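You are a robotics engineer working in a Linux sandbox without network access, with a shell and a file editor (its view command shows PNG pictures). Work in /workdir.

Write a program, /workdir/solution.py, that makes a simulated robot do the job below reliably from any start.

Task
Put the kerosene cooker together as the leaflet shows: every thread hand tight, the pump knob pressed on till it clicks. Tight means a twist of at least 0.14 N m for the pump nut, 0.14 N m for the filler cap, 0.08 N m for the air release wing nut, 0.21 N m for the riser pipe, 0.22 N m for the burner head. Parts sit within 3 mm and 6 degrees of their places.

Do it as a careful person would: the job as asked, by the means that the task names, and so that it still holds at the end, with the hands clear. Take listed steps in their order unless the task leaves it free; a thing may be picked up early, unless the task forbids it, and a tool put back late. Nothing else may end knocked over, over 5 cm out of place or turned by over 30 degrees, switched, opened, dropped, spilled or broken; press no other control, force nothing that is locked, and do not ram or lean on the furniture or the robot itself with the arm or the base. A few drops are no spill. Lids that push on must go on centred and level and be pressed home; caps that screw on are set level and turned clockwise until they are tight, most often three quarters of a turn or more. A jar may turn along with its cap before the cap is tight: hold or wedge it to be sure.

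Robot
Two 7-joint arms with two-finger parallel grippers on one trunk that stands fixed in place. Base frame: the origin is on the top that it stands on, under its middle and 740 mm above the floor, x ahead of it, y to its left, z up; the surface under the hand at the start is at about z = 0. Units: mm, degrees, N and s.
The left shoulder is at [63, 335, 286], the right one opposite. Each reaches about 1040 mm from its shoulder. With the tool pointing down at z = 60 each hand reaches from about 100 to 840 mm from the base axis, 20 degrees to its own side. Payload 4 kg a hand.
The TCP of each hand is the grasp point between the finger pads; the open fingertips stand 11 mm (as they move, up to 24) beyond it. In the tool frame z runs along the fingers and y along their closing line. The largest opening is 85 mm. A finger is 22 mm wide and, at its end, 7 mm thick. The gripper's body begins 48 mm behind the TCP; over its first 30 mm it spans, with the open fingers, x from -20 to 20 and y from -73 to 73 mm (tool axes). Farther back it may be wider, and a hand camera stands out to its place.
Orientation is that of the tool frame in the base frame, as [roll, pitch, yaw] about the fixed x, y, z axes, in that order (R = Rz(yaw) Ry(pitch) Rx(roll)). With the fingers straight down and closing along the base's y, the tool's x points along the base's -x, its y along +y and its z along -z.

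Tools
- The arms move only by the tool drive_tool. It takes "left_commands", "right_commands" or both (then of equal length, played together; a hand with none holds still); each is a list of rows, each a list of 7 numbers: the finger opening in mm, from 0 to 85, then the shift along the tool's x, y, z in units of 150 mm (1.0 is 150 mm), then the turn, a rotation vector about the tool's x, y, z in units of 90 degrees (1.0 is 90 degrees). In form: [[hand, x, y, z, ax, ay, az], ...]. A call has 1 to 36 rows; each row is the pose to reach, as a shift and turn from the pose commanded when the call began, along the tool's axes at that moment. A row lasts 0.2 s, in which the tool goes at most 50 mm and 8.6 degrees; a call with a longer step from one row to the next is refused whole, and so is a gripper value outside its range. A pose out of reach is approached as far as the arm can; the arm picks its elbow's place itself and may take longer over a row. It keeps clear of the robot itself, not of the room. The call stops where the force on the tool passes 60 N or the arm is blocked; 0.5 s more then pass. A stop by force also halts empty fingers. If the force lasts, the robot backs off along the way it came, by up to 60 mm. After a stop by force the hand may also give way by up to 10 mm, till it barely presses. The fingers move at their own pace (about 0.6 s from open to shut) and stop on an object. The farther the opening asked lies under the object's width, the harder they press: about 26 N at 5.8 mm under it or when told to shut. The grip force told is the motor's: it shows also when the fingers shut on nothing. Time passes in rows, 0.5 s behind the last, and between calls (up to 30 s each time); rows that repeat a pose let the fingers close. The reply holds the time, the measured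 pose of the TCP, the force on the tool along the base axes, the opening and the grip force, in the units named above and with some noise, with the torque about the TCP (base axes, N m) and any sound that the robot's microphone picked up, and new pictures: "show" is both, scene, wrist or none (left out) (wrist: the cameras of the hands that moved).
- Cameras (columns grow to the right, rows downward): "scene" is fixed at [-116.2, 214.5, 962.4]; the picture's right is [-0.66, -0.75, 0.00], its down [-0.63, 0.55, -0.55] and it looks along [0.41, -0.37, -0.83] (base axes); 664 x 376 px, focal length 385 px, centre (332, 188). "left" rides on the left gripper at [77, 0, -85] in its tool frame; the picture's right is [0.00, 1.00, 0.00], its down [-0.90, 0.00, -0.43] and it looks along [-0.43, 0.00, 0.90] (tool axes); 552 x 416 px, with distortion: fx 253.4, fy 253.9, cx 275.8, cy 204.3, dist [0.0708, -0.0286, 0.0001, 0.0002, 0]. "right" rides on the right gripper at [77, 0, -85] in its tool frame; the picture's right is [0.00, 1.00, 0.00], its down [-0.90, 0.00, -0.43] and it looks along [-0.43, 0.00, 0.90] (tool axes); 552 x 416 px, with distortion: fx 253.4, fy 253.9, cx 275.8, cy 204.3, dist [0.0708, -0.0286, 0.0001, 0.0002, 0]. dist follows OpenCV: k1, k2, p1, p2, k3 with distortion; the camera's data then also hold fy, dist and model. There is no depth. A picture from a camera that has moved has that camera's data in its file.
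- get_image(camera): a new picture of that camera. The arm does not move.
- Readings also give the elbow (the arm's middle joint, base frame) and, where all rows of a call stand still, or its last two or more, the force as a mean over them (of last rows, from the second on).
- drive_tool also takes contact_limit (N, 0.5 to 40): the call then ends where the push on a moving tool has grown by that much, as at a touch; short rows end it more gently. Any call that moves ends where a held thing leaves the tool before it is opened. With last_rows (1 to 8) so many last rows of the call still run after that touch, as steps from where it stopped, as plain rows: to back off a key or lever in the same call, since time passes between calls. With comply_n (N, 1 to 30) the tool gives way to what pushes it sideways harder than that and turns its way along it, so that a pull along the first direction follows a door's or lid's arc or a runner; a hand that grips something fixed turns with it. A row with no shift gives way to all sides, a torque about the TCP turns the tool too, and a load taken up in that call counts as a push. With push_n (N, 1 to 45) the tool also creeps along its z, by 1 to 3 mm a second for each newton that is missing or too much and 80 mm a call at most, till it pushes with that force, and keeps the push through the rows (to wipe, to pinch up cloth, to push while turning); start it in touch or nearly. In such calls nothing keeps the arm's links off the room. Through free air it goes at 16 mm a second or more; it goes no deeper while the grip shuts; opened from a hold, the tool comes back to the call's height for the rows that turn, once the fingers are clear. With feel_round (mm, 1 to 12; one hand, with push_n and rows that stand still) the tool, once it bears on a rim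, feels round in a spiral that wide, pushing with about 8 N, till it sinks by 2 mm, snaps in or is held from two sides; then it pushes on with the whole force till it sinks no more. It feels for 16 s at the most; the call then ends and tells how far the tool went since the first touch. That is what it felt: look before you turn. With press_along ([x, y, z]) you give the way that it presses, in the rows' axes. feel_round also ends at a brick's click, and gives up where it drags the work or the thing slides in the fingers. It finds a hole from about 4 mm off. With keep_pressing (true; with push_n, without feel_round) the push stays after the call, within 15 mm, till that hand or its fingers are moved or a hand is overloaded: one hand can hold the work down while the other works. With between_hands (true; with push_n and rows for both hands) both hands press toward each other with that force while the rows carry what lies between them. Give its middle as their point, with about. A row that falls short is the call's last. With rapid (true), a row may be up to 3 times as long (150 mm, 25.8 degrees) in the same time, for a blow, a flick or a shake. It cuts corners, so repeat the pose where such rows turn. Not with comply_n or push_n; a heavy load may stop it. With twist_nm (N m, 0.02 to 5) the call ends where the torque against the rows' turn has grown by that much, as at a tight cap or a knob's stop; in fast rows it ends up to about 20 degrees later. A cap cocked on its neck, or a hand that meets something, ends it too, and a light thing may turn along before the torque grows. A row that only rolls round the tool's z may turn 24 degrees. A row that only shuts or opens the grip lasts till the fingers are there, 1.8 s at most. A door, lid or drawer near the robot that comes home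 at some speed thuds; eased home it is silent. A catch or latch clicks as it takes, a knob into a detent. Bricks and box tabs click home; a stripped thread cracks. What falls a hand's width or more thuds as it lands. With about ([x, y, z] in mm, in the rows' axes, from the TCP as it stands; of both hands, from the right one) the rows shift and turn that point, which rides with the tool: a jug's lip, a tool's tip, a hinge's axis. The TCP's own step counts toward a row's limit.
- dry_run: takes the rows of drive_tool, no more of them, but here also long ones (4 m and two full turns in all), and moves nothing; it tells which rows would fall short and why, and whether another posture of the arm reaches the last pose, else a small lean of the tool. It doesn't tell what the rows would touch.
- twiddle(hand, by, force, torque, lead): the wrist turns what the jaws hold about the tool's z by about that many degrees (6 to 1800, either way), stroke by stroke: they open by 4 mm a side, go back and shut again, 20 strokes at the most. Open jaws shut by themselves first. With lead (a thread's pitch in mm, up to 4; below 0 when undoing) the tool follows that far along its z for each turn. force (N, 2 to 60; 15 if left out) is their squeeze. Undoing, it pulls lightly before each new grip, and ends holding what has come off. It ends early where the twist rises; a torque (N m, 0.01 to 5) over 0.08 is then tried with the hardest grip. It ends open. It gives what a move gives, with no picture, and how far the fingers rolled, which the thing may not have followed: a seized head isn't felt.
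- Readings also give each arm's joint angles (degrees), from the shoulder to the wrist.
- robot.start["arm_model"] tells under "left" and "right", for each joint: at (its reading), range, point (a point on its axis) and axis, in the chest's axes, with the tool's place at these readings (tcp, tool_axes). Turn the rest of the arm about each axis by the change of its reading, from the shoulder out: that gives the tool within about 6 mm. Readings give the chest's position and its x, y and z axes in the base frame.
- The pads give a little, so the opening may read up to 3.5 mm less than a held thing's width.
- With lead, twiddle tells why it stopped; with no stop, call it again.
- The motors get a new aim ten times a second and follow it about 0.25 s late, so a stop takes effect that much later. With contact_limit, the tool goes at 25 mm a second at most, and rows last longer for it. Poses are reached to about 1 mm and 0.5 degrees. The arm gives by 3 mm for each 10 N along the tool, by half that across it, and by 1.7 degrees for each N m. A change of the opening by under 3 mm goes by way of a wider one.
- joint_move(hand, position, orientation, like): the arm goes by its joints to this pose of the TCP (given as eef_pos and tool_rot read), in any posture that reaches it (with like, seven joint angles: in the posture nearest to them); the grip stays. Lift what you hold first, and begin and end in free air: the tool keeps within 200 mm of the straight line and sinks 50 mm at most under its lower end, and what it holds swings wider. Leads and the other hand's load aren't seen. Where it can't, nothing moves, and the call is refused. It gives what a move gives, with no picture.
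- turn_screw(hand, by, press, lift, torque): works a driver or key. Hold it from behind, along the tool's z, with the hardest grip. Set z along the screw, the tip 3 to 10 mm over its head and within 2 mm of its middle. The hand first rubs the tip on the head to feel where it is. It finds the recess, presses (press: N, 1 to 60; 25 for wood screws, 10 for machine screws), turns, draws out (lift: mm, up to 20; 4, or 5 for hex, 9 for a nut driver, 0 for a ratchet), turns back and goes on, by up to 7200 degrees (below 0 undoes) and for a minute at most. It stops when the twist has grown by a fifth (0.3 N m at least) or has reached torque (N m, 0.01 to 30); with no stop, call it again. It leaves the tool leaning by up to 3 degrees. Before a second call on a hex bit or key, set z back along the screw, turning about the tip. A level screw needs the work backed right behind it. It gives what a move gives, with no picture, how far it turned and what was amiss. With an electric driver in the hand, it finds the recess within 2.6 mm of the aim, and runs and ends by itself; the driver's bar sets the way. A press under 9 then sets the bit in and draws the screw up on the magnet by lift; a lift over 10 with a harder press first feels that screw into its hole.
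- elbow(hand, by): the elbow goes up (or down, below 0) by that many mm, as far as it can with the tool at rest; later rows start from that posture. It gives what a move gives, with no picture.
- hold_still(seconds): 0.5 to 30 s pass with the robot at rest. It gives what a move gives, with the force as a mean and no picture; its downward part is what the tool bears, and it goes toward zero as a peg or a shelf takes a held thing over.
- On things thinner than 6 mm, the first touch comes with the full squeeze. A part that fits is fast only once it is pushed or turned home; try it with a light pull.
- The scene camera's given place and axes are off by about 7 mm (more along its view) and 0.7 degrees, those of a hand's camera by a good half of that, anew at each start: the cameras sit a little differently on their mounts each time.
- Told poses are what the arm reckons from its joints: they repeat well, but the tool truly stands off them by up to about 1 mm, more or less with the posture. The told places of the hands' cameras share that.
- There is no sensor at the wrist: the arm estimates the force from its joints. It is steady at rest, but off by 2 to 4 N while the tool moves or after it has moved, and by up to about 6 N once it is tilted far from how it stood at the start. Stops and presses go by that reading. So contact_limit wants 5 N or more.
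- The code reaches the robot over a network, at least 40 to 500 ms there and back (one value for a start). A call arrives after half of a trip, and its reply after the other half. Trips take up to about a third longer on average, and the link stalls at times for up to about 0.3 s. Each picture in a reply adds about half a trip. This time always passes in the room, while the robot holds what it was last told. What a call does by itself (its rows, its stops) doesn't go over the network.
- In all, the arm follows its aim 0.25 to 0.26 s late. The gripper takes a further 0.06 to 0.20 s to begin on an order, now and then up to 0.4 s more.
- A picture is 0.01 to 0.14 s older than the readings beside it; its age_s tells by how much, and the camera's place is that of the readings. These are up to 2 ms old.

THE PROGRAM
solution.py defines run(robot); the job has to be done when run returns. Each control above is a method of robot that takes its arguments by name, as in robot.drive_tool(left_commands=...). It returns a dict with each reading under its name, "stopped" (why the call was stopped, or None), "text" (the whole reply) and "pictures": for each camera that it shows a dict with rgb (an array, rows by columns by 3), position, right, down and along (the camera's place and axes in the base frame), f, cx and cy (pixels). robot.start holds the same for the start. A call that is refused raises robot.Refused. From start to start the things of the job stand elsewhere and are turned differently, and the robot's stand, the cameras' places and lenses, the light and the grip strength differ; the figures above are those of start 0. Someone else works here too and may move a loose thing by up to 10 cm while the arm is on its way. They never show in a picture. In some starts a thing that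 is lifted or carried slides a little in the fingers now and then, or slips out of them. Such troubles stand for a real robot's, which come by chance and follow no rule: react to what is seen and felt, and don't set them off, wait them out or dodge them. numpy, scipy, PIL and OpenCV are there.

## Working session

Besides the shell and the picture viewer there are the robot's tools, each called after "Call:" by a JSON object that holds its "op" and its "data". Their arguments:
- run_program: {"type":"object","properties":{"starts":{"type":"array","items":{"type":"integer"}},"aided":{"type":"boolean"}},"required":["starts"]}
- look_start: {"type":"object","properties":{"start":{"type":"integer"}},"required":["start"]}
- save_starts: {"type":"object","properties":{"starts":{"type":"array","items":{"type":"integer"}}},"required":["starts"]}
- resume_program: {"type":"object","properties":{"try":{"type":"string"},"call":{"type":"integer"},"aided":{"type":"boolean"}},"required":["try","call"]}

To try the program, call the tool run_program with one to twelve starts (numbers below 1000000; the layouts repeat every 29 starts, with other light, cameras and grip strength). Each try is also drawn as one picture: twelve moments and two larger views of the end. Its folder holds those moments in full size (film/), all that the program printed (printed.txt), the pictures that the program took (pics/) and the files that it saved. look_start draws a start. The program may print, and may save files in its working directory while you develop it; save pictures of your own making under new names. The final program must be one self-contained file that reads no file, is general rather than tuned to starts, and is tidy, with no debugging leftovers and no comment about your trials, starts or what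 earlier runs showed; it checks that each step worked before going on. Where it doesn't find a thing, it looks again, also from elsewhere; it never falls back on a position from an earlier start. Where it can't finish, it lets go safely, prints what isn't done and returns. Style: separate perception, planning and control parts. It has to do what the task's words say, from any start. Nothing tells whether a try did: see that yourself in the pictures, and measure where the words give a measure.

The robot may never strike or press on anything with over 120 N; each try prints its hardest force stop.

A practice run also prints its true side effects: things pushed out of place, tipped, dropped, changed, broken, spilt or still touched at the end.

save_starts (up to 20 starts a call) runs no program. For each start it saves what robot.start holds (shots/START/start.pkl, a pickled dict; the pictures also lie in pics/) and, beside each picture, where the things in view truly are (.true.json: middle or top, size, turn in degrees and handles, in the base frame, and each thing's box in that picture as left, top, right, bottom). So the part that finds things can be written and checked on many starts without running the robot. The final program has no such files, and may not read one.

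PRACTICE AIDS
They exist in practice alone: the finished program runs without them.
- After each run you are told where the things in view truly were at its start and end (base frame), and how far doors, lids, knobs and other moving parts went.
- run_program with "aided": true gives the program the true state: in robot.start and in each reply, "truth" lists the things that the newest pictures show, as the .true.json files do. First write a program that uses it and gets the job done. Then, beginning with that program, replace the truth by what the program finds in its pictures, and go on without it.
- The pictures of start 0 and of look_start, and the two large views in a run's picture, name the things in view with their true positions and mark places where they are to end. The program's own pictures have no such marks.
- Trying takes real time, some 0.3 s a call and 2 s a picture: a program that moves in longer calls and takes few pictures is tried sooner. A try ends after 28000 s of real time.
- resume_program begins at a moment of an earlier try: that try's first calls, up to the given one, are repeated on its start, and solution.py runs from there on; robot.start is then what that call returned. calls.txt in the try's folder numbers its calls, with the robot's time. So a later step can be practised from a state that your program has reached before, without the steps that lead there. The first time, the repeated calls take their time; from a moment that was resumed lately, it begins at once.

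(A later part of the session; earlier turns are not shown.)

```bash
cd /workdir/src; cat a_head.py b_shapes.py c_hand.py c_kinds.py
```

```text
"""Assemble the kerosene cooker of the leaflet with a two-armed robot."""
import copy
import itertools
import math
from dataclasses import dataclass, field
from functools import cached_property, lru_cache

import cv2
import numpy as np
from scipy import ndimage
from scipy.spatial import ConvexHull, cKDTree
from scipy.spatial.distance import cdist
from scipy.spatial.transform import Rotation

# =============================================================================
# Geometry (mm and degrees; a pose is a 4 x 4 matrix)
# =============================================================================

X, Y, Z = np.eye(3)


def unit(v):
    v = np.asarray(v, float)
    return v / np.maximum(np.linalg.norm(v, axis=-1, keepdims=True), 1e-9)


def pose_of(position=(0, 0, 0), axes=np.eye(3)):
    pose = np.eye(4)
    pose[:3, :3], pose[:3, 3] = axes, position
    return pose


def shift(x=0.0, y=0.0, z=0.0):
    return pose_of((x, y, z))


def turn(axis, degrees=1.0):
    return pose_of(axes=Rotation.from_rotvec(np.multiply(axis, math.radians(degrees))).as_matrix())


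def inverse(pose):
    return pose_of(-pose[:3, :3].T @ pose[:3, 3], pose[:3, :3].T)


def carry(pose, points):
    return np.asarray(points, float) @ pose[:3, :3].T + pose[:3, 3]


def spread(poses, points):
    """The points as each of the poses carries them."""
    return points @ poses[:, :3, :3].transpose(0, 2, 1) + poses[:, None, :3, 3]


def nudge(six):
    """The pose for a shift and a rotation vector."""
    return shift(*six[:3]) @ turn(six[3:])


def rotation_vector(pose):
    return Rotation.from_matrix(pose[:3, :3]).as_rotvec(degrees=True)


def unwrapped(vectors):
    """Rotation vectors, each lengthened by whole turns so that it continues the one before."""
    chain = [np.zeros(3)]
    for vector in vectors:
        chain.append(min((vector + 360 * k * unit(vector) for k in (0, -1, 1)), key=lambda v: np.linalg.norm(v - chain[-1])))
    return np.array(chain[1:])


def angle_between(a, b):
    return math.degrees(math.acos(np.clip(unit(a) @ unit(b), -1, 1)))


def tilt_of(pose):
    return angle_between(pose[:3, 2], Z)


def heading(v):
    return math.degrees(math.atan2(v[1], v[0]))


def bearing(degrees):
    return np.array([math.cos(math.radians(degrees)), math.sin(math.radians(degrees)), 0.0])


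def wrapped(degrees, period=360.0):
    return (degrees + period / 2) % period - period / 2


def flat_distance(a, b):
    return math.hypot(a[0] - b[0], a[1] - b[1])


def pose_gap(a, b, reach):
    """How far apart two poses are, counting a turn by how far it moves points at some distance from their origin."""
    return np.linalg.norm((a - b)[:3, 3]) + reach * math.radians(np.linalg.norm(rotation_vector(inverse(a) @ b)))


def lattice(*axes):
    return np.stack(np.meshgrid(*axes, indexing="ij"), -1).reshape(-1, len(axes))


def span(reach, step):
    return np.arange(-int(reach / step), int(reach / step) + 1) * float(step)


def shifted(pose, offsets):
    poses = np.tile(pose, (len(offsets), 1, 1))
    poses[:, :3, 3] += offsets
    return poses


def beads(corners, spacing=25):
    """Points strung along a chain of straight lines."""
    return np.concatenate([np.linspace(a, b, 2 + int(np.linalg.norm(np.subtract(b, a)) / spacing))
                           for a, b in itertools.pairwise(corners)])


class Lathe:
    """A solid of revolution about an upright axis; its outline (radius, height) runs anticlockwise."""

    def __init__(self, outline, at=(0, 0)):
        self.at = np.array([*at, 0.0])
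        self.a = np.array(outline, float)
        self.b = np.roll(self.a, -1, axis=0)
        self.normal = unit((self.b - self.a)[:, ::-1] * [1, -1])
        self.faces = np.flatnonzero(self.a[:, 0] + self.b[:, 0] > 0)

    def _points(self, radius, angle, height):
        return np.stack(np.broadcast_arrays(radius * np.cos(angle), radius * np.sin(angle), height), -1)

    def edges(self, eye, spacing):
        """Points, tangents and outward directions of the creases and outlines that may show from the eye."""
        eye = eye - self.at
        away, facing = max(math.hypot(eye[0], eye[1]), 1e-6), math.atan2(eye[1], eye[0])
        found = []
        for k in self.faces:
            (r, z), n, before = self.a[k], self.normal[k], self.normal[k - 1]
            if r > 0:
                count = max(8, int(2 * math.pi * r / spacing))
                angle = np.arange(count) * 2 * math.pi / count
                sight = np.c_[away * np.cos(angle - facing) - r, np.full(count, eye[2] - z)]
                front, front_before = sight @ n > 0, sight @ before > 0
                angle = angle[front | front_before if n @ before < 0.87 else front != front_before]
                out = unit(n + before)
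                found.append((self._points(r, angle, z), self._points(1, angle + math.pi / 2, 0),
                              self._points(out[0], angle, out[1])))
            if n[0] > 0.05:
                cosine = (n[0] * r - n[1] * (eye[2] - z)) / (n[0] * away)
                if abs(cosine) < 1:
                    run = self.b[k] - self.a[k]
                    count = max(1, round(math.hypot(*run) / spacing))
                    along = np.tile(self.a[k] + np.outer((np.arange(count) + 0.5) / count, run), (2, 1))
                    angle = facing + np.repeat([-1, 1], count) * math.acos(cosine)
                    found.append((self._points(along[:, 0], angle, along[:, 1]),
                                  self._points(run[0], angle, run[1]), self._points(n[0], angle, n[1])))
        points, tangents, outward = map(np.concatenate, zip(*found))
        return points + self.at, unit(tangents), outward

    def skin(self, spacing):
        """Points spread evenly over the surface, with their normals."""
        found = []
        for k in self.faces:
            run = self.b[k] - self.a[k]
            rings = max(1, round(math.hypot(*run) / spacing))
            for r, z in self.a[k] + np.outer((np.arange(rings) + 0.5) / rings, run):
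                count = max(3, int(2 * math.pi * r / spacing))
                angle = np.arange(count) * 2 * math.pi / count
                found.append((self._points(r, angle, z), self._points(self.normal[k, 0], angle, self.normal[k, 1])))
        points, normals = map(np.concatenate, zip(*found))
        return points + self.at, normals

    def hides(self, points, eye):
        """Which of the points lie behind this solid."""
        p, d = points - self.at, eye - points
        qa, qb, qc = [v[:, None] for v in ((d[:, :2] ** 2).sum(1), (p[:, :2] * d[:, :2]).sum(1), (p[:, :2] ** 2).sum(1))]
        (r0, z0), (r1, z1) = self.a[self.faces].T, self.b[self.faces].T
        pz, dz, flat = p[:, 2:], d[:, 2:], z0 == z1
        with np.errstate(all="ignore"):
            t = (z0[flat] - pz) / dz
            radius = np.sqrt(qa * t * t + 2 * qb * t + qc)
            hit = ((t > 0) & (t < 1) & ((radius - r0[flat]) * (radius - r1[flat]) <= 0)).any(1)
            r0, z0, r1, z1 = r0[~flat], z0[~flat], r1[~flat], z1[~flat]
            slope = (r1 - r0) / (z1 - z0)
            u, v = r0 + slope * (pz - z0), slope * dz
            a, b, c = qa - v * v, qb - u * v, qc - u * u
            root = np.sqrt(b * b - a * c)
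            for t in ((-b - root) / a, (-b + root) / a):
                z = pz + t * dz
                hit |= ((t > 0) & (t < 1) & ((z - z0) * (z - z1) <= 0)).any(1)
        return hit


class Plate:
    """A convex outline (x, z), anticlockwise, drawn out along y from `near` to `far` and then placed."""

    def __init__(self, outline, near, far, place=np.eye(4)):
        outline = np.array(outline, float)
        n = len(outline)
        self.corners = carry(place, [(x, y, z) for y in (near, far) for x, z in outline])
        side = unit((np.roll(outline, -1, axis=0) - outline)[:, ::-1] * [1, -1])
        self.normals = np.array([(x, 0, z) for x, z in side] + [-Y, Y]) @ place[:3, :3].T
        self.offsets = (self.normals @ self.corners.T).max(1)
        self.lines = [line for k in range(n) for line in (
            (k, (k + 1) % n, k, n), (n + k, n + (k + 1) % n, k, n + 1), (k, n + k, k, (k - 1) % n))]

    def edges(self, eye, spacing):
        front = self.normals @ eye > self.offsets
        found = []
        for i, j, f, g in self.lines:
            if front[f] != front[g] or front[f] and self.normals[f] @ self.normals[g] < 0.6:
                run = self.corners[j] - self.corners[i]
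                count = max(1, round(np.linalg.norm(run) / spacing))
                found.append((self.corners[i] + np.outer((np.arange(count) + 0.5) / count, run),
                              np.tile(unit(run), (count, 1)), np.tile(unit(self.normals[f] + self.normals[g]), (count, 1))))
        return tuple(map(np.concatenate, zip(*found))) if found else (np.zeros((0, 3)),) * 3

    def skin(self, spacing):
        found = []
        for normal, offset in zip(self.normals, self.offsets):
            corners = self.corners[self.corners @ normal > offset - 1e-6]
            u = unit(corners[1] - corners[0])
            basis = np.array([u, np.cross(normal, u)])
            low, high = (corners @ basis.T).min(0), (corners @ basis.T).max(0)
            counts = np.maximum(1, np.round((high - low) / spacing)).astype(int)
            cells = (np.array(list(np.ndindex(*counts))) + 0.5) / counts
            points = (low + cells * (high - low)) @ basis + offset * normal
            points = points[(points @ self.normals.T < self.offsets + 1e-6).all(1)]
            found.append((points, np.tile(normal, (len(points), 1))))
        return tuple(map(np.concatenate, zip(*found)))

    def distance(self, points):
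        """How far outside the plate each point lies at the least; below zero inside."""
        return (points @ self.normals.T - self.offsets).max(1)

    def hides(self, points, eye):
        rate = (eye - points) @ self.normals.T
        t = (self.offsets - points @ self.normals.T) / np.where(np.abs(rate) < 1e-9, 1e-9, rate)
        enter = np.where(rate <= -1e-9, t, 0).max(1)
        return np.maximum(enter, 0) < np.minimum(np.where(rate > -1e-9, t, 1).min(1), 1)


def rectangle(x0, x1, z0, z1):
    return [(x0, z0), (x1, z0), (x1, z1), (x0, z1)]


def post(outline, at=(0, 0)):
    """A solid of revolution that is closed on its axis."""
    return Lathe([(0, outline[0][1]), *outline, (0, outline[-1][1])], at)


def skin_of(solids, spacing):
    return tuple(map(np.concatenate, zip(*(solid.skin(spacing) for solid in solids))))


def hidden(points, eye, bodies):
    """Which points lie behind any of the bodies, each given as (solids, pose)."""
    behind = np.zeros(len(points), bool)
    for solids, pose in bodies:
        back = inverse(pose)
        local, local_eye = carry(back, points), carry(back, eye)
        for solid in solids:
            behind[~behind] = solid.hides(local[~behind], local_eye)
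    return behind


def fingertip(width):
    """How far the fingertips stand beyond the tool's centre at an opening."""
    return 24.2 - 57.15 + math.sqrt(57.15 ** 2 - (width / 2 - 5) ** 2)


def both_sides(outline, depth):
    return [Plate(outline, -depth, depth, turn(Z, side)) for side in (90, -90)]


def pads(width):
    tip = fingertip(width)
    return both_sides(rectangle(width / 2 + 0.15, width / 2 + 6.8, tip - 37.1, tip), 10.85)


def fingers(width):
    """The fingers, their links and the palm, in the tool's frame."""
    y, tip, wide = width / 2, fingertip(width), 62 + width / 8
    return (both_sides([(y, tip - 38), (y + 14, tip - 38), (y + 12, tip - 14), (y + 7, tip), (y, tip)], 11)
            + both_sides([(5, -78), (wide, -78), (wide, -62), (y + 31, tip - 46), (y + 13, tip - 35), (y + 1, tip - 38)], 20)
            + [Plate(rectangle(-20, 20, -78, -48), -38, 38)])


WRIST = [Plate([47 * bearing(45 * k + 22.5)[:2] for k in range(8)], 78, 340, turn(X, -90)),
         Plate(rectangle(-54, 100, -130, -76), -19, 19), Plate(rectangle(30, 76, -172, -128), -48, 48)]


@lru_cache(maxsize=None)
def hand_solids(width):
    return fingers(width) + WRIST


@lru_cache(maxsize=None)
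def hand_points(width):
    """Points all over the hand, with its camera and wrist."""
    return np.concatenate([skin_of(hand_solids(width), 24)[0], *(plate.corners for plate in hand_solids(width))])


def hand_down(position, camera_side):
    """The tool's pose with the fingers down and the camera on the side of that bearing."""
    return shift(*position) @ turn(Z, camera_side) @ turn(X, 180)


@dataclass(frozen=True)
class Hold:
    """A stretch of a part that the pads can close on, along the z of `frame` and across its y."""
    low: float
    high: float
    width: float
    floor: float                # the fingers stay above this height of the upright part
    frame: tuple = (0, 0)       # its bearing, and how far along its y it lies from the part's axis
    is_round: bool = True
    least: float = 0.2          # the share of it that the pads have to cover


@dataclass(frozen=True)
class Thread:
    travel: float       # from resting on the thread to seated
    pitch: float
    tight: float        # N m


@dataclass(eq=False)
class Kind:
    """A kind of thing. Its frame has the origin under its middle and z up when it stands as in the cooker."""
    name: str
    solids: list
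    colour: tuple               # logarithms of green / red and green / blue against grey, and of brightness against the table
    holds: tuple = ()
    rests: tuple = (0,)         # the tilts at which it can lie still
    period: float = 0.0         # the turn about z after which it looks the same; 0 if it is round
    filling: tuple = ()         # solids that take up room but whose edges can't be foretold
    polished: bool = False      # it shows its own colour only where it doesn't mirror the table

    @cached_property
    def skin(self):
        size = np.ptp(skin_of(self.solids, 10)[0], axis=0).prod() ** (1 / 3)
        return skin_of(self.solids, np.clip(size / 14, 2.0, 5.0))

    @cached_property
    def points(self):
        rims = [solid.edges(np.array([1.0, 2.0, height]), 3.0)[0] for solid in self.solids for height in (-900, 900)]
        return np.concatenate([self.skin[0], *rims, *(solid.skin(3.0)[0] for solid in self.filling)])

    @cached_property
    def hull(self):
        return self.points[ConvexHull(self.points).vertices]

    @cached_property
    def height(self):
        return self.points[:, 2].max()

    @cached_property
    def middle(self):
        return self.height / 2 * Z

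    @cached_property
    def radius(self):
        return np.linalg.norm(self.hull - self.middle, axis=1).max()


@dataclass(eq=False)
class Thing:
    kind: Kind
    pose: np.ndarray
    quality: float = 1.0        # how well the pictures bear it out, from 0 to 1
    edges: int = 0              # how many points of its edges they showed
    views: tuple = ()           # the near views among them

    @property
    def is_level(self):
        return min(tilt_of(self.pose), 180 - tilt_of(self.pose)) < 1

    @property
    def evidence(self):
        return self.quality * self.edges ** 0.3 * (1 if tilt_of(self.pose) < 1 else 0.92)

    @property
    def points(self):
        return carry(self.pose, self.kind.points)

    @property
    def middle(self):
        return carry(self.pose, self.kind.middle)

    @property
    def body(self):
        return self.kind.solids, self.pose


BRASS, WOOD, IRON = (-0.27, 0.75, -0.2), (-0.25, 0.28, -0.27), (-0.02, 0.02, -0.6)
PUMP_AT, FILLER_AT, AIR_AT = (54, 0), (-54, 0), (0, -56)
SOCKETS = [tuple(97 * bearing(45 + 90 * k)[:2]) for k in range(4)]

TANK = Kind("tank", [
    post([(70, 10), (80, 14), (84, 20), (85, 28), (85, 50), (83.5, 57), (79, 63), (70, 68), (50, 73), (25, 76), (1, 77)]),
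    post([(14.4, 50), (14.4, 103), (10.5, 103), (10.5, 113), (7.6, 113), (7.6, 52)], PUMP_AT),
    post([(15.6, 50), (15.6, 85), (11.6, 85), (11.6, 95), (8.8, 95), (8.8, 52)], FILLER_AT),
    post([(13, 50), (13, 85.4), (4, 85.4), (4, 93.7)]),
    post([(7.5, 50), (7.5, 85.1), (3, 85.1), (3, 92.4)], AIR_AT),
    *(post([(9.5, 0), (9.5, 75), (7.6, 75), (6, 73), (6, 20)], at) for at in SOCKETS)], BRASS, period=360)
BOARD = Kind("parts board", [Plate(rectangle(-150, 150, 0, 8), -135, 135)], WOOD, period=180)
STAND = Kind("washer's stand", [Plate(rectangle(-15, 15, 0, 8), -6, 6)], WOOD, period=180)
RACK = Kind("rod holder", [Plate(rectangle(-130, 130, 0, 40), -28, 28)], WOOD, period=180)
RACK_HOLES = [(52.0 * k, 0.0, 6.0) for k in range(-2, 3)]

WASHER = Kind("fibre washer", [Lathe(rectangle(5.5, 12.1, 0, 3))], (-0.56, 0.31, -0.28), (Hold(0, 3, 24.2, -2),))
PLUNGER = Kind("pump plunger", [post([(6.8, 0), (7.4, 9.3), (3, 9.3), (3, 78), (1.8, 80)])], (-0.03, 0.05, -0.2),
               (Hold(60, 78, 6, 58, least=0.12),), (93,))
WING_NUT = Kind("air release wing nut", [post([(6.5, 0), (6.5, 13)]), Plate(rectangle(-12.6, 12.6, 13, 28), -2, 2)], BRASS,
                (Hold(14, 28, 4, 14, is_round=False), Hold(14, 28, 25.2, 1.5, (90, 0), False, 0.12)), (0, 100), 180)
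FILLER_CAP = Kind("filler cap", [Lathe([(0, 10), (12, 10), (12, 0), (17.3, 0), (17.3, 14), (14.1, 17), (0, 17)])],
                  (-1.0, 0.1, -0.7), (Hold(0, 14, 34.6, 4),), (0, 90, 180))
PUMP_NUT = Kind("pump nut", [Lathe([(3.1, 10), (11, 10), (11, 0), (15.9, 0), (15.9, 15), (3.1, 15)])], BRASS,
                (Hold(0, 15, 31.8, 3),), (0, 90, 180))
KNOB = Kind("pump knob", [post([(4, 8), (4, 0), (7.6, 0), (7.6, 8.7), (13, 12.3), (13, 20.3), (9.1, 25)])], (-0.02, 0.02, -0.76),
            (Hold(12.3, 20.3, 26, 9),), (0, 68, 90, 180))
RISER = Kind("riser pipe", [post([(13.6, 0), (13.6, 14), (6.7, 14), (6.7, 46.8), (10.4, 46.8), (10.4, 50), (4.4, 50), (4.4, 63)])],
             BRASS, (Hold(0, 14, 27.2, 3),), (0, 94))
DISH = Kind("priming dish", [Lathe([(5.6, 0), (25, 0), (26, 12.7), (24.5, 12.7), (23.6, 2.7), (5.6, 2.7)])], (-0.54, 0.39, -0.4),
            (Hold(0, 13, 52, 2),), (0, 180))
HEAD = Kind("burner head", [post([(11.6, 0), (11.6, 16), (7, 19)]),
                            post([(24.8, 35.6), (24.8, 46.2), (22.3, 46.2), (22.3, 39), (9.1, 39), (9.1, 52.2)])],
            (-0.2, 0.32, -0.4), (Hold(36, 46, 50, 32),), (0, 71, 162), filling=(post([(10, 18), (17, 25), (17, 36)]),))
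INNER_CAP = Kind("inner burner cap", [Lathe([(0, 18), (9.7, 18), (9.7, 0), (13.5, 0), (13.5, 18.4), (8, 20.3), (0, 21)])],
                 (0.04, 0.0, -0.13), (Hold(0, 18.4, 27, 9),), (0, 90, 180), polished=True)
OUTER_CAP = Kind("outer burner cap", [Lathe([(0, 25), (18, 25), (18, 0), (21, 0), (20.2, 25.6), (12, 28.3), (0, 29)])], IRON,
                 (Hold(0, 26, 42, 12),), (0, 90, 180))
LEG = Kind("cooker leg", [post([(6, 0), (6, 185), (3.5, 185), (3.5, 193), (1, 199)])], (0.22, -0.25, -0.7),
           (Hold(155, 182, 12, 155, least=0.3),), (90,))
PAN_SUPPORT = Kind("pan support", [
    Lathe(rectangle(88, 105, 0, 3)), *(Lathe(rectangle(4, 11, 0, 4), at) for at in SOCKETS),
    *(Plate([(88, 3), (104, 3), (104, 22), (40, 22), (40, 13)], -2, 2, turn(Z, 90 * k)) for k in range(4))], IRON,
    tuple(Hold(13, 22, 64, 8, (0, y), False) for y in (-72, 72)), period=90)
RODS = (LEG, PLUNGER)
SMALL_PARTS = (WASHER, WING_NUT, FILLER_CAP, PUMP_NUT, KNOB, RISER, DISH, HEAD, INNER_CAP, OUTER_CAP)


@dataclass(frozen=True)
class Step:
    """A step of the leaflet; heights are those of the part's foot over the table."""
    kind: Kind
    at: tuple
    entry: float        # clear above what it goes onto
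    seat: float         # home
    thread: Thread = None

    @property
    def place(self):
        return shift(*self.at, self.seat)

    @property
    def needs_force(self):
        return self.thread is not None or self.kind is KNOB

    @property
    def give(self):
        """How far above its seat the part may come to rest when it is merely lowered."""
        return self.thread.travel + 2 if self.thread else {KNOB: 8.5, PLUNGER: 20, LEG: 20}.get(self.kind, 4)


STEPS = (Step(WASHER, (0, 0), 94, 86), Step(PLUNGER, PUMP_AT, 113, 78),
         Step(WING_NUT, AIR_AT, 93, 86, Thread(6.0, 1.0, 0.08)), Step(FILLER_CAP, FILLER_AT, 95, 86, Thread(4.5, 1.5, 0.14)),
         Step(PUMP_NUT, PUMP_AT, 158, 104, Thread(4.5, 1.5, 0.14)), Step(KNOB, PUMP_AT, 158, 149),
         Step(RISER, (0, 0), 94, 89, Thread(4.5, 1.5, 0.21)), Step(DISH, (0, 0), 152, 139),
         Step(HEAD, (0, 0), 152, 141, Thread(5.0, 1.5, 0.22)), Step(INNER_CAP, (0, 0), 193, 181), Step(OUTER_CAP, (0, 0), 202, 181),
         *(Step(LEG, at, 75, 30) for at in SOCKETS), Step(PAN_SUPPORT, (0, 0), 229, 216))
```

```bash
cd /workdir/src; cat d_view.py e_calib.py
```

```text
TABLE_TINT = np.float32([0.23, 0.10])


class Lens:
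    """Where a camera sits on what carries it, and how it sees the colour of the table."""

    def __init__(self, mount):
        self.mount, self.table = mount, None

    def learn_table(self, views):
        tints = np.concatenate([view.tint[view.open > 0] for view in views])
        self.table = np.median(tints[tints[:, 0] > 0.7 * np.percentile(tints[:, 0], 92)], axis=0)


def camera_pose(picture):
    axes = np.array([picture["right"], picture["down"], picture["along"]]).T
    return pose_of(picture["position"], Rotation.from_matrix(axes).as_matrix())


class View:
    """A picture, with the pose of the tool that carried the camera and the opening of its fingers."""

    def __init__(self, picture, lens, tool=np.eye(4), width=None):
        self.lens, self.tool, self.width = lens, tool, width
        self.focal = np.array([picture["f"], picture.get("fy", picture["f"])])
        self.centre = np.array([picture["cx"], picture["cy"]]) - 0.5
        self.radial = np.array(picture.get("dist", (0, 0)))[:2]
        self.rgb = cv2.GaussianBlur(np.asarray(picture["rgb"], np.float32), (0, 0), 0.6)
        self.open = np.zeros(self.rgb.shape[:2], np.uint8)
        self.open[3:-3, 3:-3] = 255

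    @property
    def pose(self):
        return self.tool @ self.lens.mount

    @property
    def eye(self):
        return self.pose[:3, 3]

    def project(self, points):
        local = carry(inverse(self.pose), points)
        xy = np.clip(local[..., :2] / np.maximum(local[..., 2:], 1e-3), -4, 4)
        r2 = np.minimum((xy ** 2).sum(-1, keepdims=True), 2.2)
        return xy * (1 + self.radial[0] * r2 + self.radial[1] * r2 ** 2) * self.focal + self.centre

    def rays(self, pixels):
        bent = (np.asarray(pixels, float) - self.centre) / self.focal
        xy = bent
        for _ in range(5):
            r2 = (xy ** 2).sum(-1, keepdims=True)
            xy = bent / (1 + self.radial[0] * r2 + self.radial[1] * r2 ** 2)
        return unit(np.concatenate([xy, np.ones_like(xy[..., :1])], -1)) @ self.pose[:3, :3].T

    def on_plane(self, pixels, height):
        rays = self.rays(pixels)
        return self.eye + rays * (height - self.eye[2]) / np.minimum(rays[..., 2:], -1e-3)

    def shows(self, pixels):
        return sample(self.open, pixels) > 250

    def silhouette(self, clouds, margin):
        """A mask over the convex hulls of some sets of points."""
        mask = np.zeros_like(self.open)
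        for cloud in clouds:
            hull = cv2.convexHull(np.round(self.project(cloud) * 8).astype(np.int32))
            cv2.fillConvexPoly(mask, hull, 255, shift=3)
        return cv2.dilate(mask, disc(margin)) > 0

    def mask_fingers(self):
        self.open[self.silhouette([carry(self.tool, plate.corners) for plate in fingers(self.width)], 2)] = 0
        return self

    @property
    def tint(self):
        """The logarithms of green over red and of green over blue."""
        logs = np.log(cv2.GaussianBlur(self.rgb, (0, 0), 1.0) + 6)
        return logs[..., 1:2] - logs[..., ::2]

    @cached_property
    def bare(self):
        """A mask of the bare table: patches of its colour, with the glare that they shade into."""
        green, blue = np.moveaxis(self.tint - self.lens.table * [0, 1], 2, 0).astype(np.float32)
        green /= self.lens.table[0]
        bright = np.log(cv2.GaussianBlur(self.rgb[..., 1], (0, 0), 1.0) + 25)
        steep = [np.hypot(*np.gradient(cv2.GaussianBlur(image, (0, 0), 1.0))) for image in (green, bright)]
        smooth = self.open * ((green > 0.15) & (np.abs(blue) < 0.17) & (steep[0] < 0.045) & (steep[1] < 0.05))
        count, patches = cv2.connectedComponents(cv2.morphologyEx(smooth, cv2.MORPH_OPEN, disc(3)), connectivity=4)
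        sure = ndimage.mean(green > 0.78, patches, np.arange(count)) > 0.3
        sure[0] = False
        return cv2.dilate(np.uint8(255) * sure[patches], disc(1))

    @cached_property
    def colour(self):
        """The tint against grey, and the logarithm of the brightness against that of the table nearby."""
        bright, bare = np.log(self.rgb[..., 1] + 6), np.float32(self.bare[::8, ::8] > 0)
        level = (cv2.GaussianBlur(bare * bright[::8, ::8], (0, 0), 7) + 0.01 * np.median(bright)) / (cv2.GaussianBlur(bare, (0, 0), 7) + 0.01)
        return np.dstack([self.tint - self.lens.table + TABLE_TINT, bright - cv2.resize(level, bright.shape[::-1])]).astype(np.float32)

    @cached_property
    def flow(self):
        """The strength of edges with twice their direction, as two channels."""
        gx, gy = (cv2.Sobel(self.rgb, cv2.CV_32F, *d, scale=0.25) for d in ((1, 0), (0, 1)))
        tensor = np.dstack([(gx * gx - gy * gy).sum(2), 2 * (gx * gy).sum(2)])
        tensor /= (self.rgb.mean(2, keepdims=True) + 40) ** 2
        tensor /= np.linalg.norm(tensor, axis=2, keepdims=True) + 0.12 ** 2
        return cv2.GaussianBlur(tensor * (self.open[..., None] > 0), (0, 0), 1.0)


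def disc(radius):
    return cv2.getStructuringElement(cv2.MORPH_ELLIPSE, (2 * radius + 1,) * 2)


def sample(image, pixels):
    """The image at an array of pixel positions, interpolated."""
    flat = np.asarray(pixels, np.float32).reshape(-1, 2)
    count = len(flat)
    grid = np.zeros((count // 512 + 1, 512, 2), np.float32)
    grid.reshape(-1, 2)[:count] = flat
    values = cv2.remap(image, grid, None, cv2.INTER_LINEAR).reshape(-1, *image.shape[2:])[:count]
    return values.reshape(np.shape(pixels)[:-1] + image.shape[2:])


def contour(view, solids, pose, others=(), spacing=2.5):
    """A body's visible edge points and outward directions (in its own frame), and their pixels and normals in the picture."""
    eye = carry(inverse(pose), view.eye)
    step = spacing * np.linalg.norm(eye) / view.focal[0]
    points, tangents, outward = map(np.concatenate, zip(*(solid.edges(eye, step) for solid in solids)))
    pixels = view.project(carry(pose, points))
    keep = view.shows(pixels)
    keep[keep] = ~hidden(carry(pose, points + 0.25 * outward)[keep], view.eye, [(solids, pose), *others])
    points, pixels = points[keep], pixels[keep]
    along = unit(view.project(carry(pose, points + 0.1 * tangents[keep])) - pixels)
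    return points, outward[keep], pixels, along[:, ::-1] * [1, -1]


def edge_match(view, solids, pose, trials, others, spacing):
    """How well a body's edges meet the picture's at each of some poses near the given one: (sums, count)."""
    points, _, _, normals = contour(view, solids, pose, others, spacing)
    wanted = np.c_[normals[:, 0] ** 2 - normals[:, 1] ** 2, 2 * normals.prod(1)]
    return (sample(view.flow, view.project(spread(trials, points))) * wanted).sum((1, 2)), len(points)


def contrast(colours, others, scale=0.08):
    """How clearly some colours differ from others, from 0 to 1."""
    off = (((colours - others) / scale) ** 2).sum(-1)
    return off / (off + 1)


def sheen_match(view, kind, pose, trials):
    """How well a polished part stands out from plain ground, grey where it mirrors the room, at each of some poses near the given one."""
    (points, normals), eye, body = [values[::5] for values in kind.skin], carry(inverse(pose), view.eye), [(kind.solids, np.eye(4))]
    sight = unit(eye - points)
    facing = (sight * normals).sum(1, keepdims=True)
    mirror = points[(facing[:, 0] > 0.2) & ((2 * facing * normals - sight) @ pose[2, :3] > 0.25) & ~hidden(points + 0.3 * normals, eye, body)]
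    rim, outward = contour(view, kind.solids, pose, spacing=4)[:2]
    halo = rim + (2 + 2 * np.linalg.norm(eye) / view.focal[0]) * outward
    halo = halo[~hidden(halo + 40 * unit(halo - eye), eye, body)]
    if min(len(mirror), len(halo)) < 2:
        return np.zeros(len(trials))
    inside, around = (sample(view.colour, view.project(spread(trials, cloud)))[..., :2] for cloud in (mirror, halo))
    ground, grey = np.median(around, axis=1, keepdims=True), np.exp(-0.5 * (np.linalg.norm(inside, axis=-1) / 0.16) ** 2)
    return (grey * contrast(inside, ground)).mean(1) - np.minimum(contrast(around, ground), contrast(around, WOOD[:2]) + 0.1).mean(1)


def nearest_edges(view, pixels, normals, sigma):
    """For each pixel: how far along its normal the likeliest edge lies, and how clear it is (0 to 1)."""
    steps = span(math.ceil(2.5 * sigma) + 1, 0.5)
    line = pixels[:, None] + steps[:, None] * normals[:, None]
    along = (normals[:, ::-1] * [1, -1])[:, None]
    profile = sum(sample(view.rgb, line + k * along) for k in (-1, 0, 1)) / 3
    slope = np.linalg.norm(profile[:, 2:] - profile[:, :-2], axis=-1) / (profile[:, 1:-1].mean(-1) + 40)
    before, here, after = slope[:, :-2], slope[:, 1:-1], slope[:, 2:]
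    clarity = here ** 2 / (here ** 2 + 0.06 ** 2) * ((here >= before) & (here > after)) * view.shows(line[:, 2:-2])
    best = np.argmax(clarity * here ** 0.25 * np.exp(-0.5 * (steps[2:-2] / sigma) ** 2), axis=1)
    pick = np.arange(len(pixels)), best
    fine = (before[pick] - after[pick]) / np.minimum(before[pick] - 2 * here[pick] + after[pick], -1e-9) / 2
    return steps[2:-2][best] + 0.5 * np.clip(fine, -0.5, 0.5), clarity[pick]


@dataclass
class Fit:
    values: np.ndarray
    support: float      # the share of the model's edges that the pictures confirm
    count: int


def fit_edges(scene, start, slack, sigmas=(3, 2, 1.2, 0.8, 0.8), spacing=2.5, swell=0.01):
    """Adjust some values until the edges of bodies meet those in the pictures.

    scene(values) lists (view, solids, their pose, bodies in front); slack tells how far each value
    is expected to be from its start, and swell how much thicker or thinner the bodies may look."""
    start, slack = np.append(start, 0.0), np.append(slack, swell)
    values = start.copy()
    miss = clarity = np.zeros(0)
    for sigma in sigmas:
        found = []
        for view, solids, pose, others in scene(values[:-1]):
            points, outward, pixels, normals = contour(view, solids, pose, others, spacing)
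            offset, clear = nearest_edges(view, pixels, normals, sigma)
            found.append((points, outward, normals, (pixels * normals).sum(1) + offset, clear))

        def misses(trial):
            return np.concatenate([(view.project(carry(pose, points + trial[-1] * outward)) * normals).sum(1) - goal
                                   for (view, _, pose, _), (points, outward, normals, goal, _) in zip(scene(trial[:-1]), found)])

        clarity, miss = np.concatenate([entry[-1] for entry in found]), misses(values)
        jacobian = np.array([(misses(values + 0.01 * e) - miss) / 0.01 for e in np.eye(len(values))]).T
        for _ in range(4):
            weight = clarity / (1 + (miss / (0.6 * sigma)) ** 2) ** 2
            info = jacobian.T @ (weight[:, None] * jacobian) + np.diag(slack ** -2.0)
            step = -np.linalg.solve(info, jacobian.T @ (weight * miss) + (values - start) / slack ** 2)
            values, miss = values + step, miss + jacobian @ step
    support = float(np.mean(clarity * np.exp(-0.5 * (miss / 0.8) ** 2))) if len(miss) else 0.0
    return Fit(values[:-1], support, len(miss))


def remounted(view, change, pose):
    """Where a body would have to be for the view to show it as a camera moved by `change` does."""
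    return view.pose @ inverse(change) @ inverse(view.pose) @ pose


def calibrate_on_pads(views):
    """Correct the mount of a hand's camera from pictures of its own finger pads."""
    lens, offsets = views[0].lens, lattice(*[span(14, 1.5)] * 3)
    match = sum(edge_match(view, pads(view.width), view.tool, shifted(view.tool, -offsets @ view.tool[:3, :3].T), (), 6)[0]
                for view in views)
    lens.mount = shift(*offsets[np.argmax(match)]) @ lens.mount
    fit = fit_edges(lambda v: [(view, pads(view.width), remounted(view, nudge(v), view.tool), ()) for view in views],
                    np.zeros(6), [2, 2, 2, 0.3, 0.3, 0.3], (3, 2, 1.5, 1, 0.8, 0.8))
    lens.mount = lens.mount @ nudge(fit.values)


def calibrate_on_tank(views, tank, scenery):
    """Correct the mount of a hand's camera from views all around the tank; tell the tank's pose."""
    def moved(values):
        return tank @ shift(*values[:2]) @ turn(Z, values[2])

    fit = fit_edges(lambda v: [(view, TANK.solids, remounted(view, nudge(v[3:]), moved(v)), blockers(view, TANK, tank, scenery)) for view in views],
                    np.zeros(9), [3, 3, 2, 1.5, 1.5, 1.5, 0.5, 0.5, 0.5], (5, 4, 3, 2, 1.5, 1, 0.8, 0.8))
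    views[0].lens.mount = views[0].lens.mount @ nudge(fit.values[3:])
    return moved(fit.values)
```

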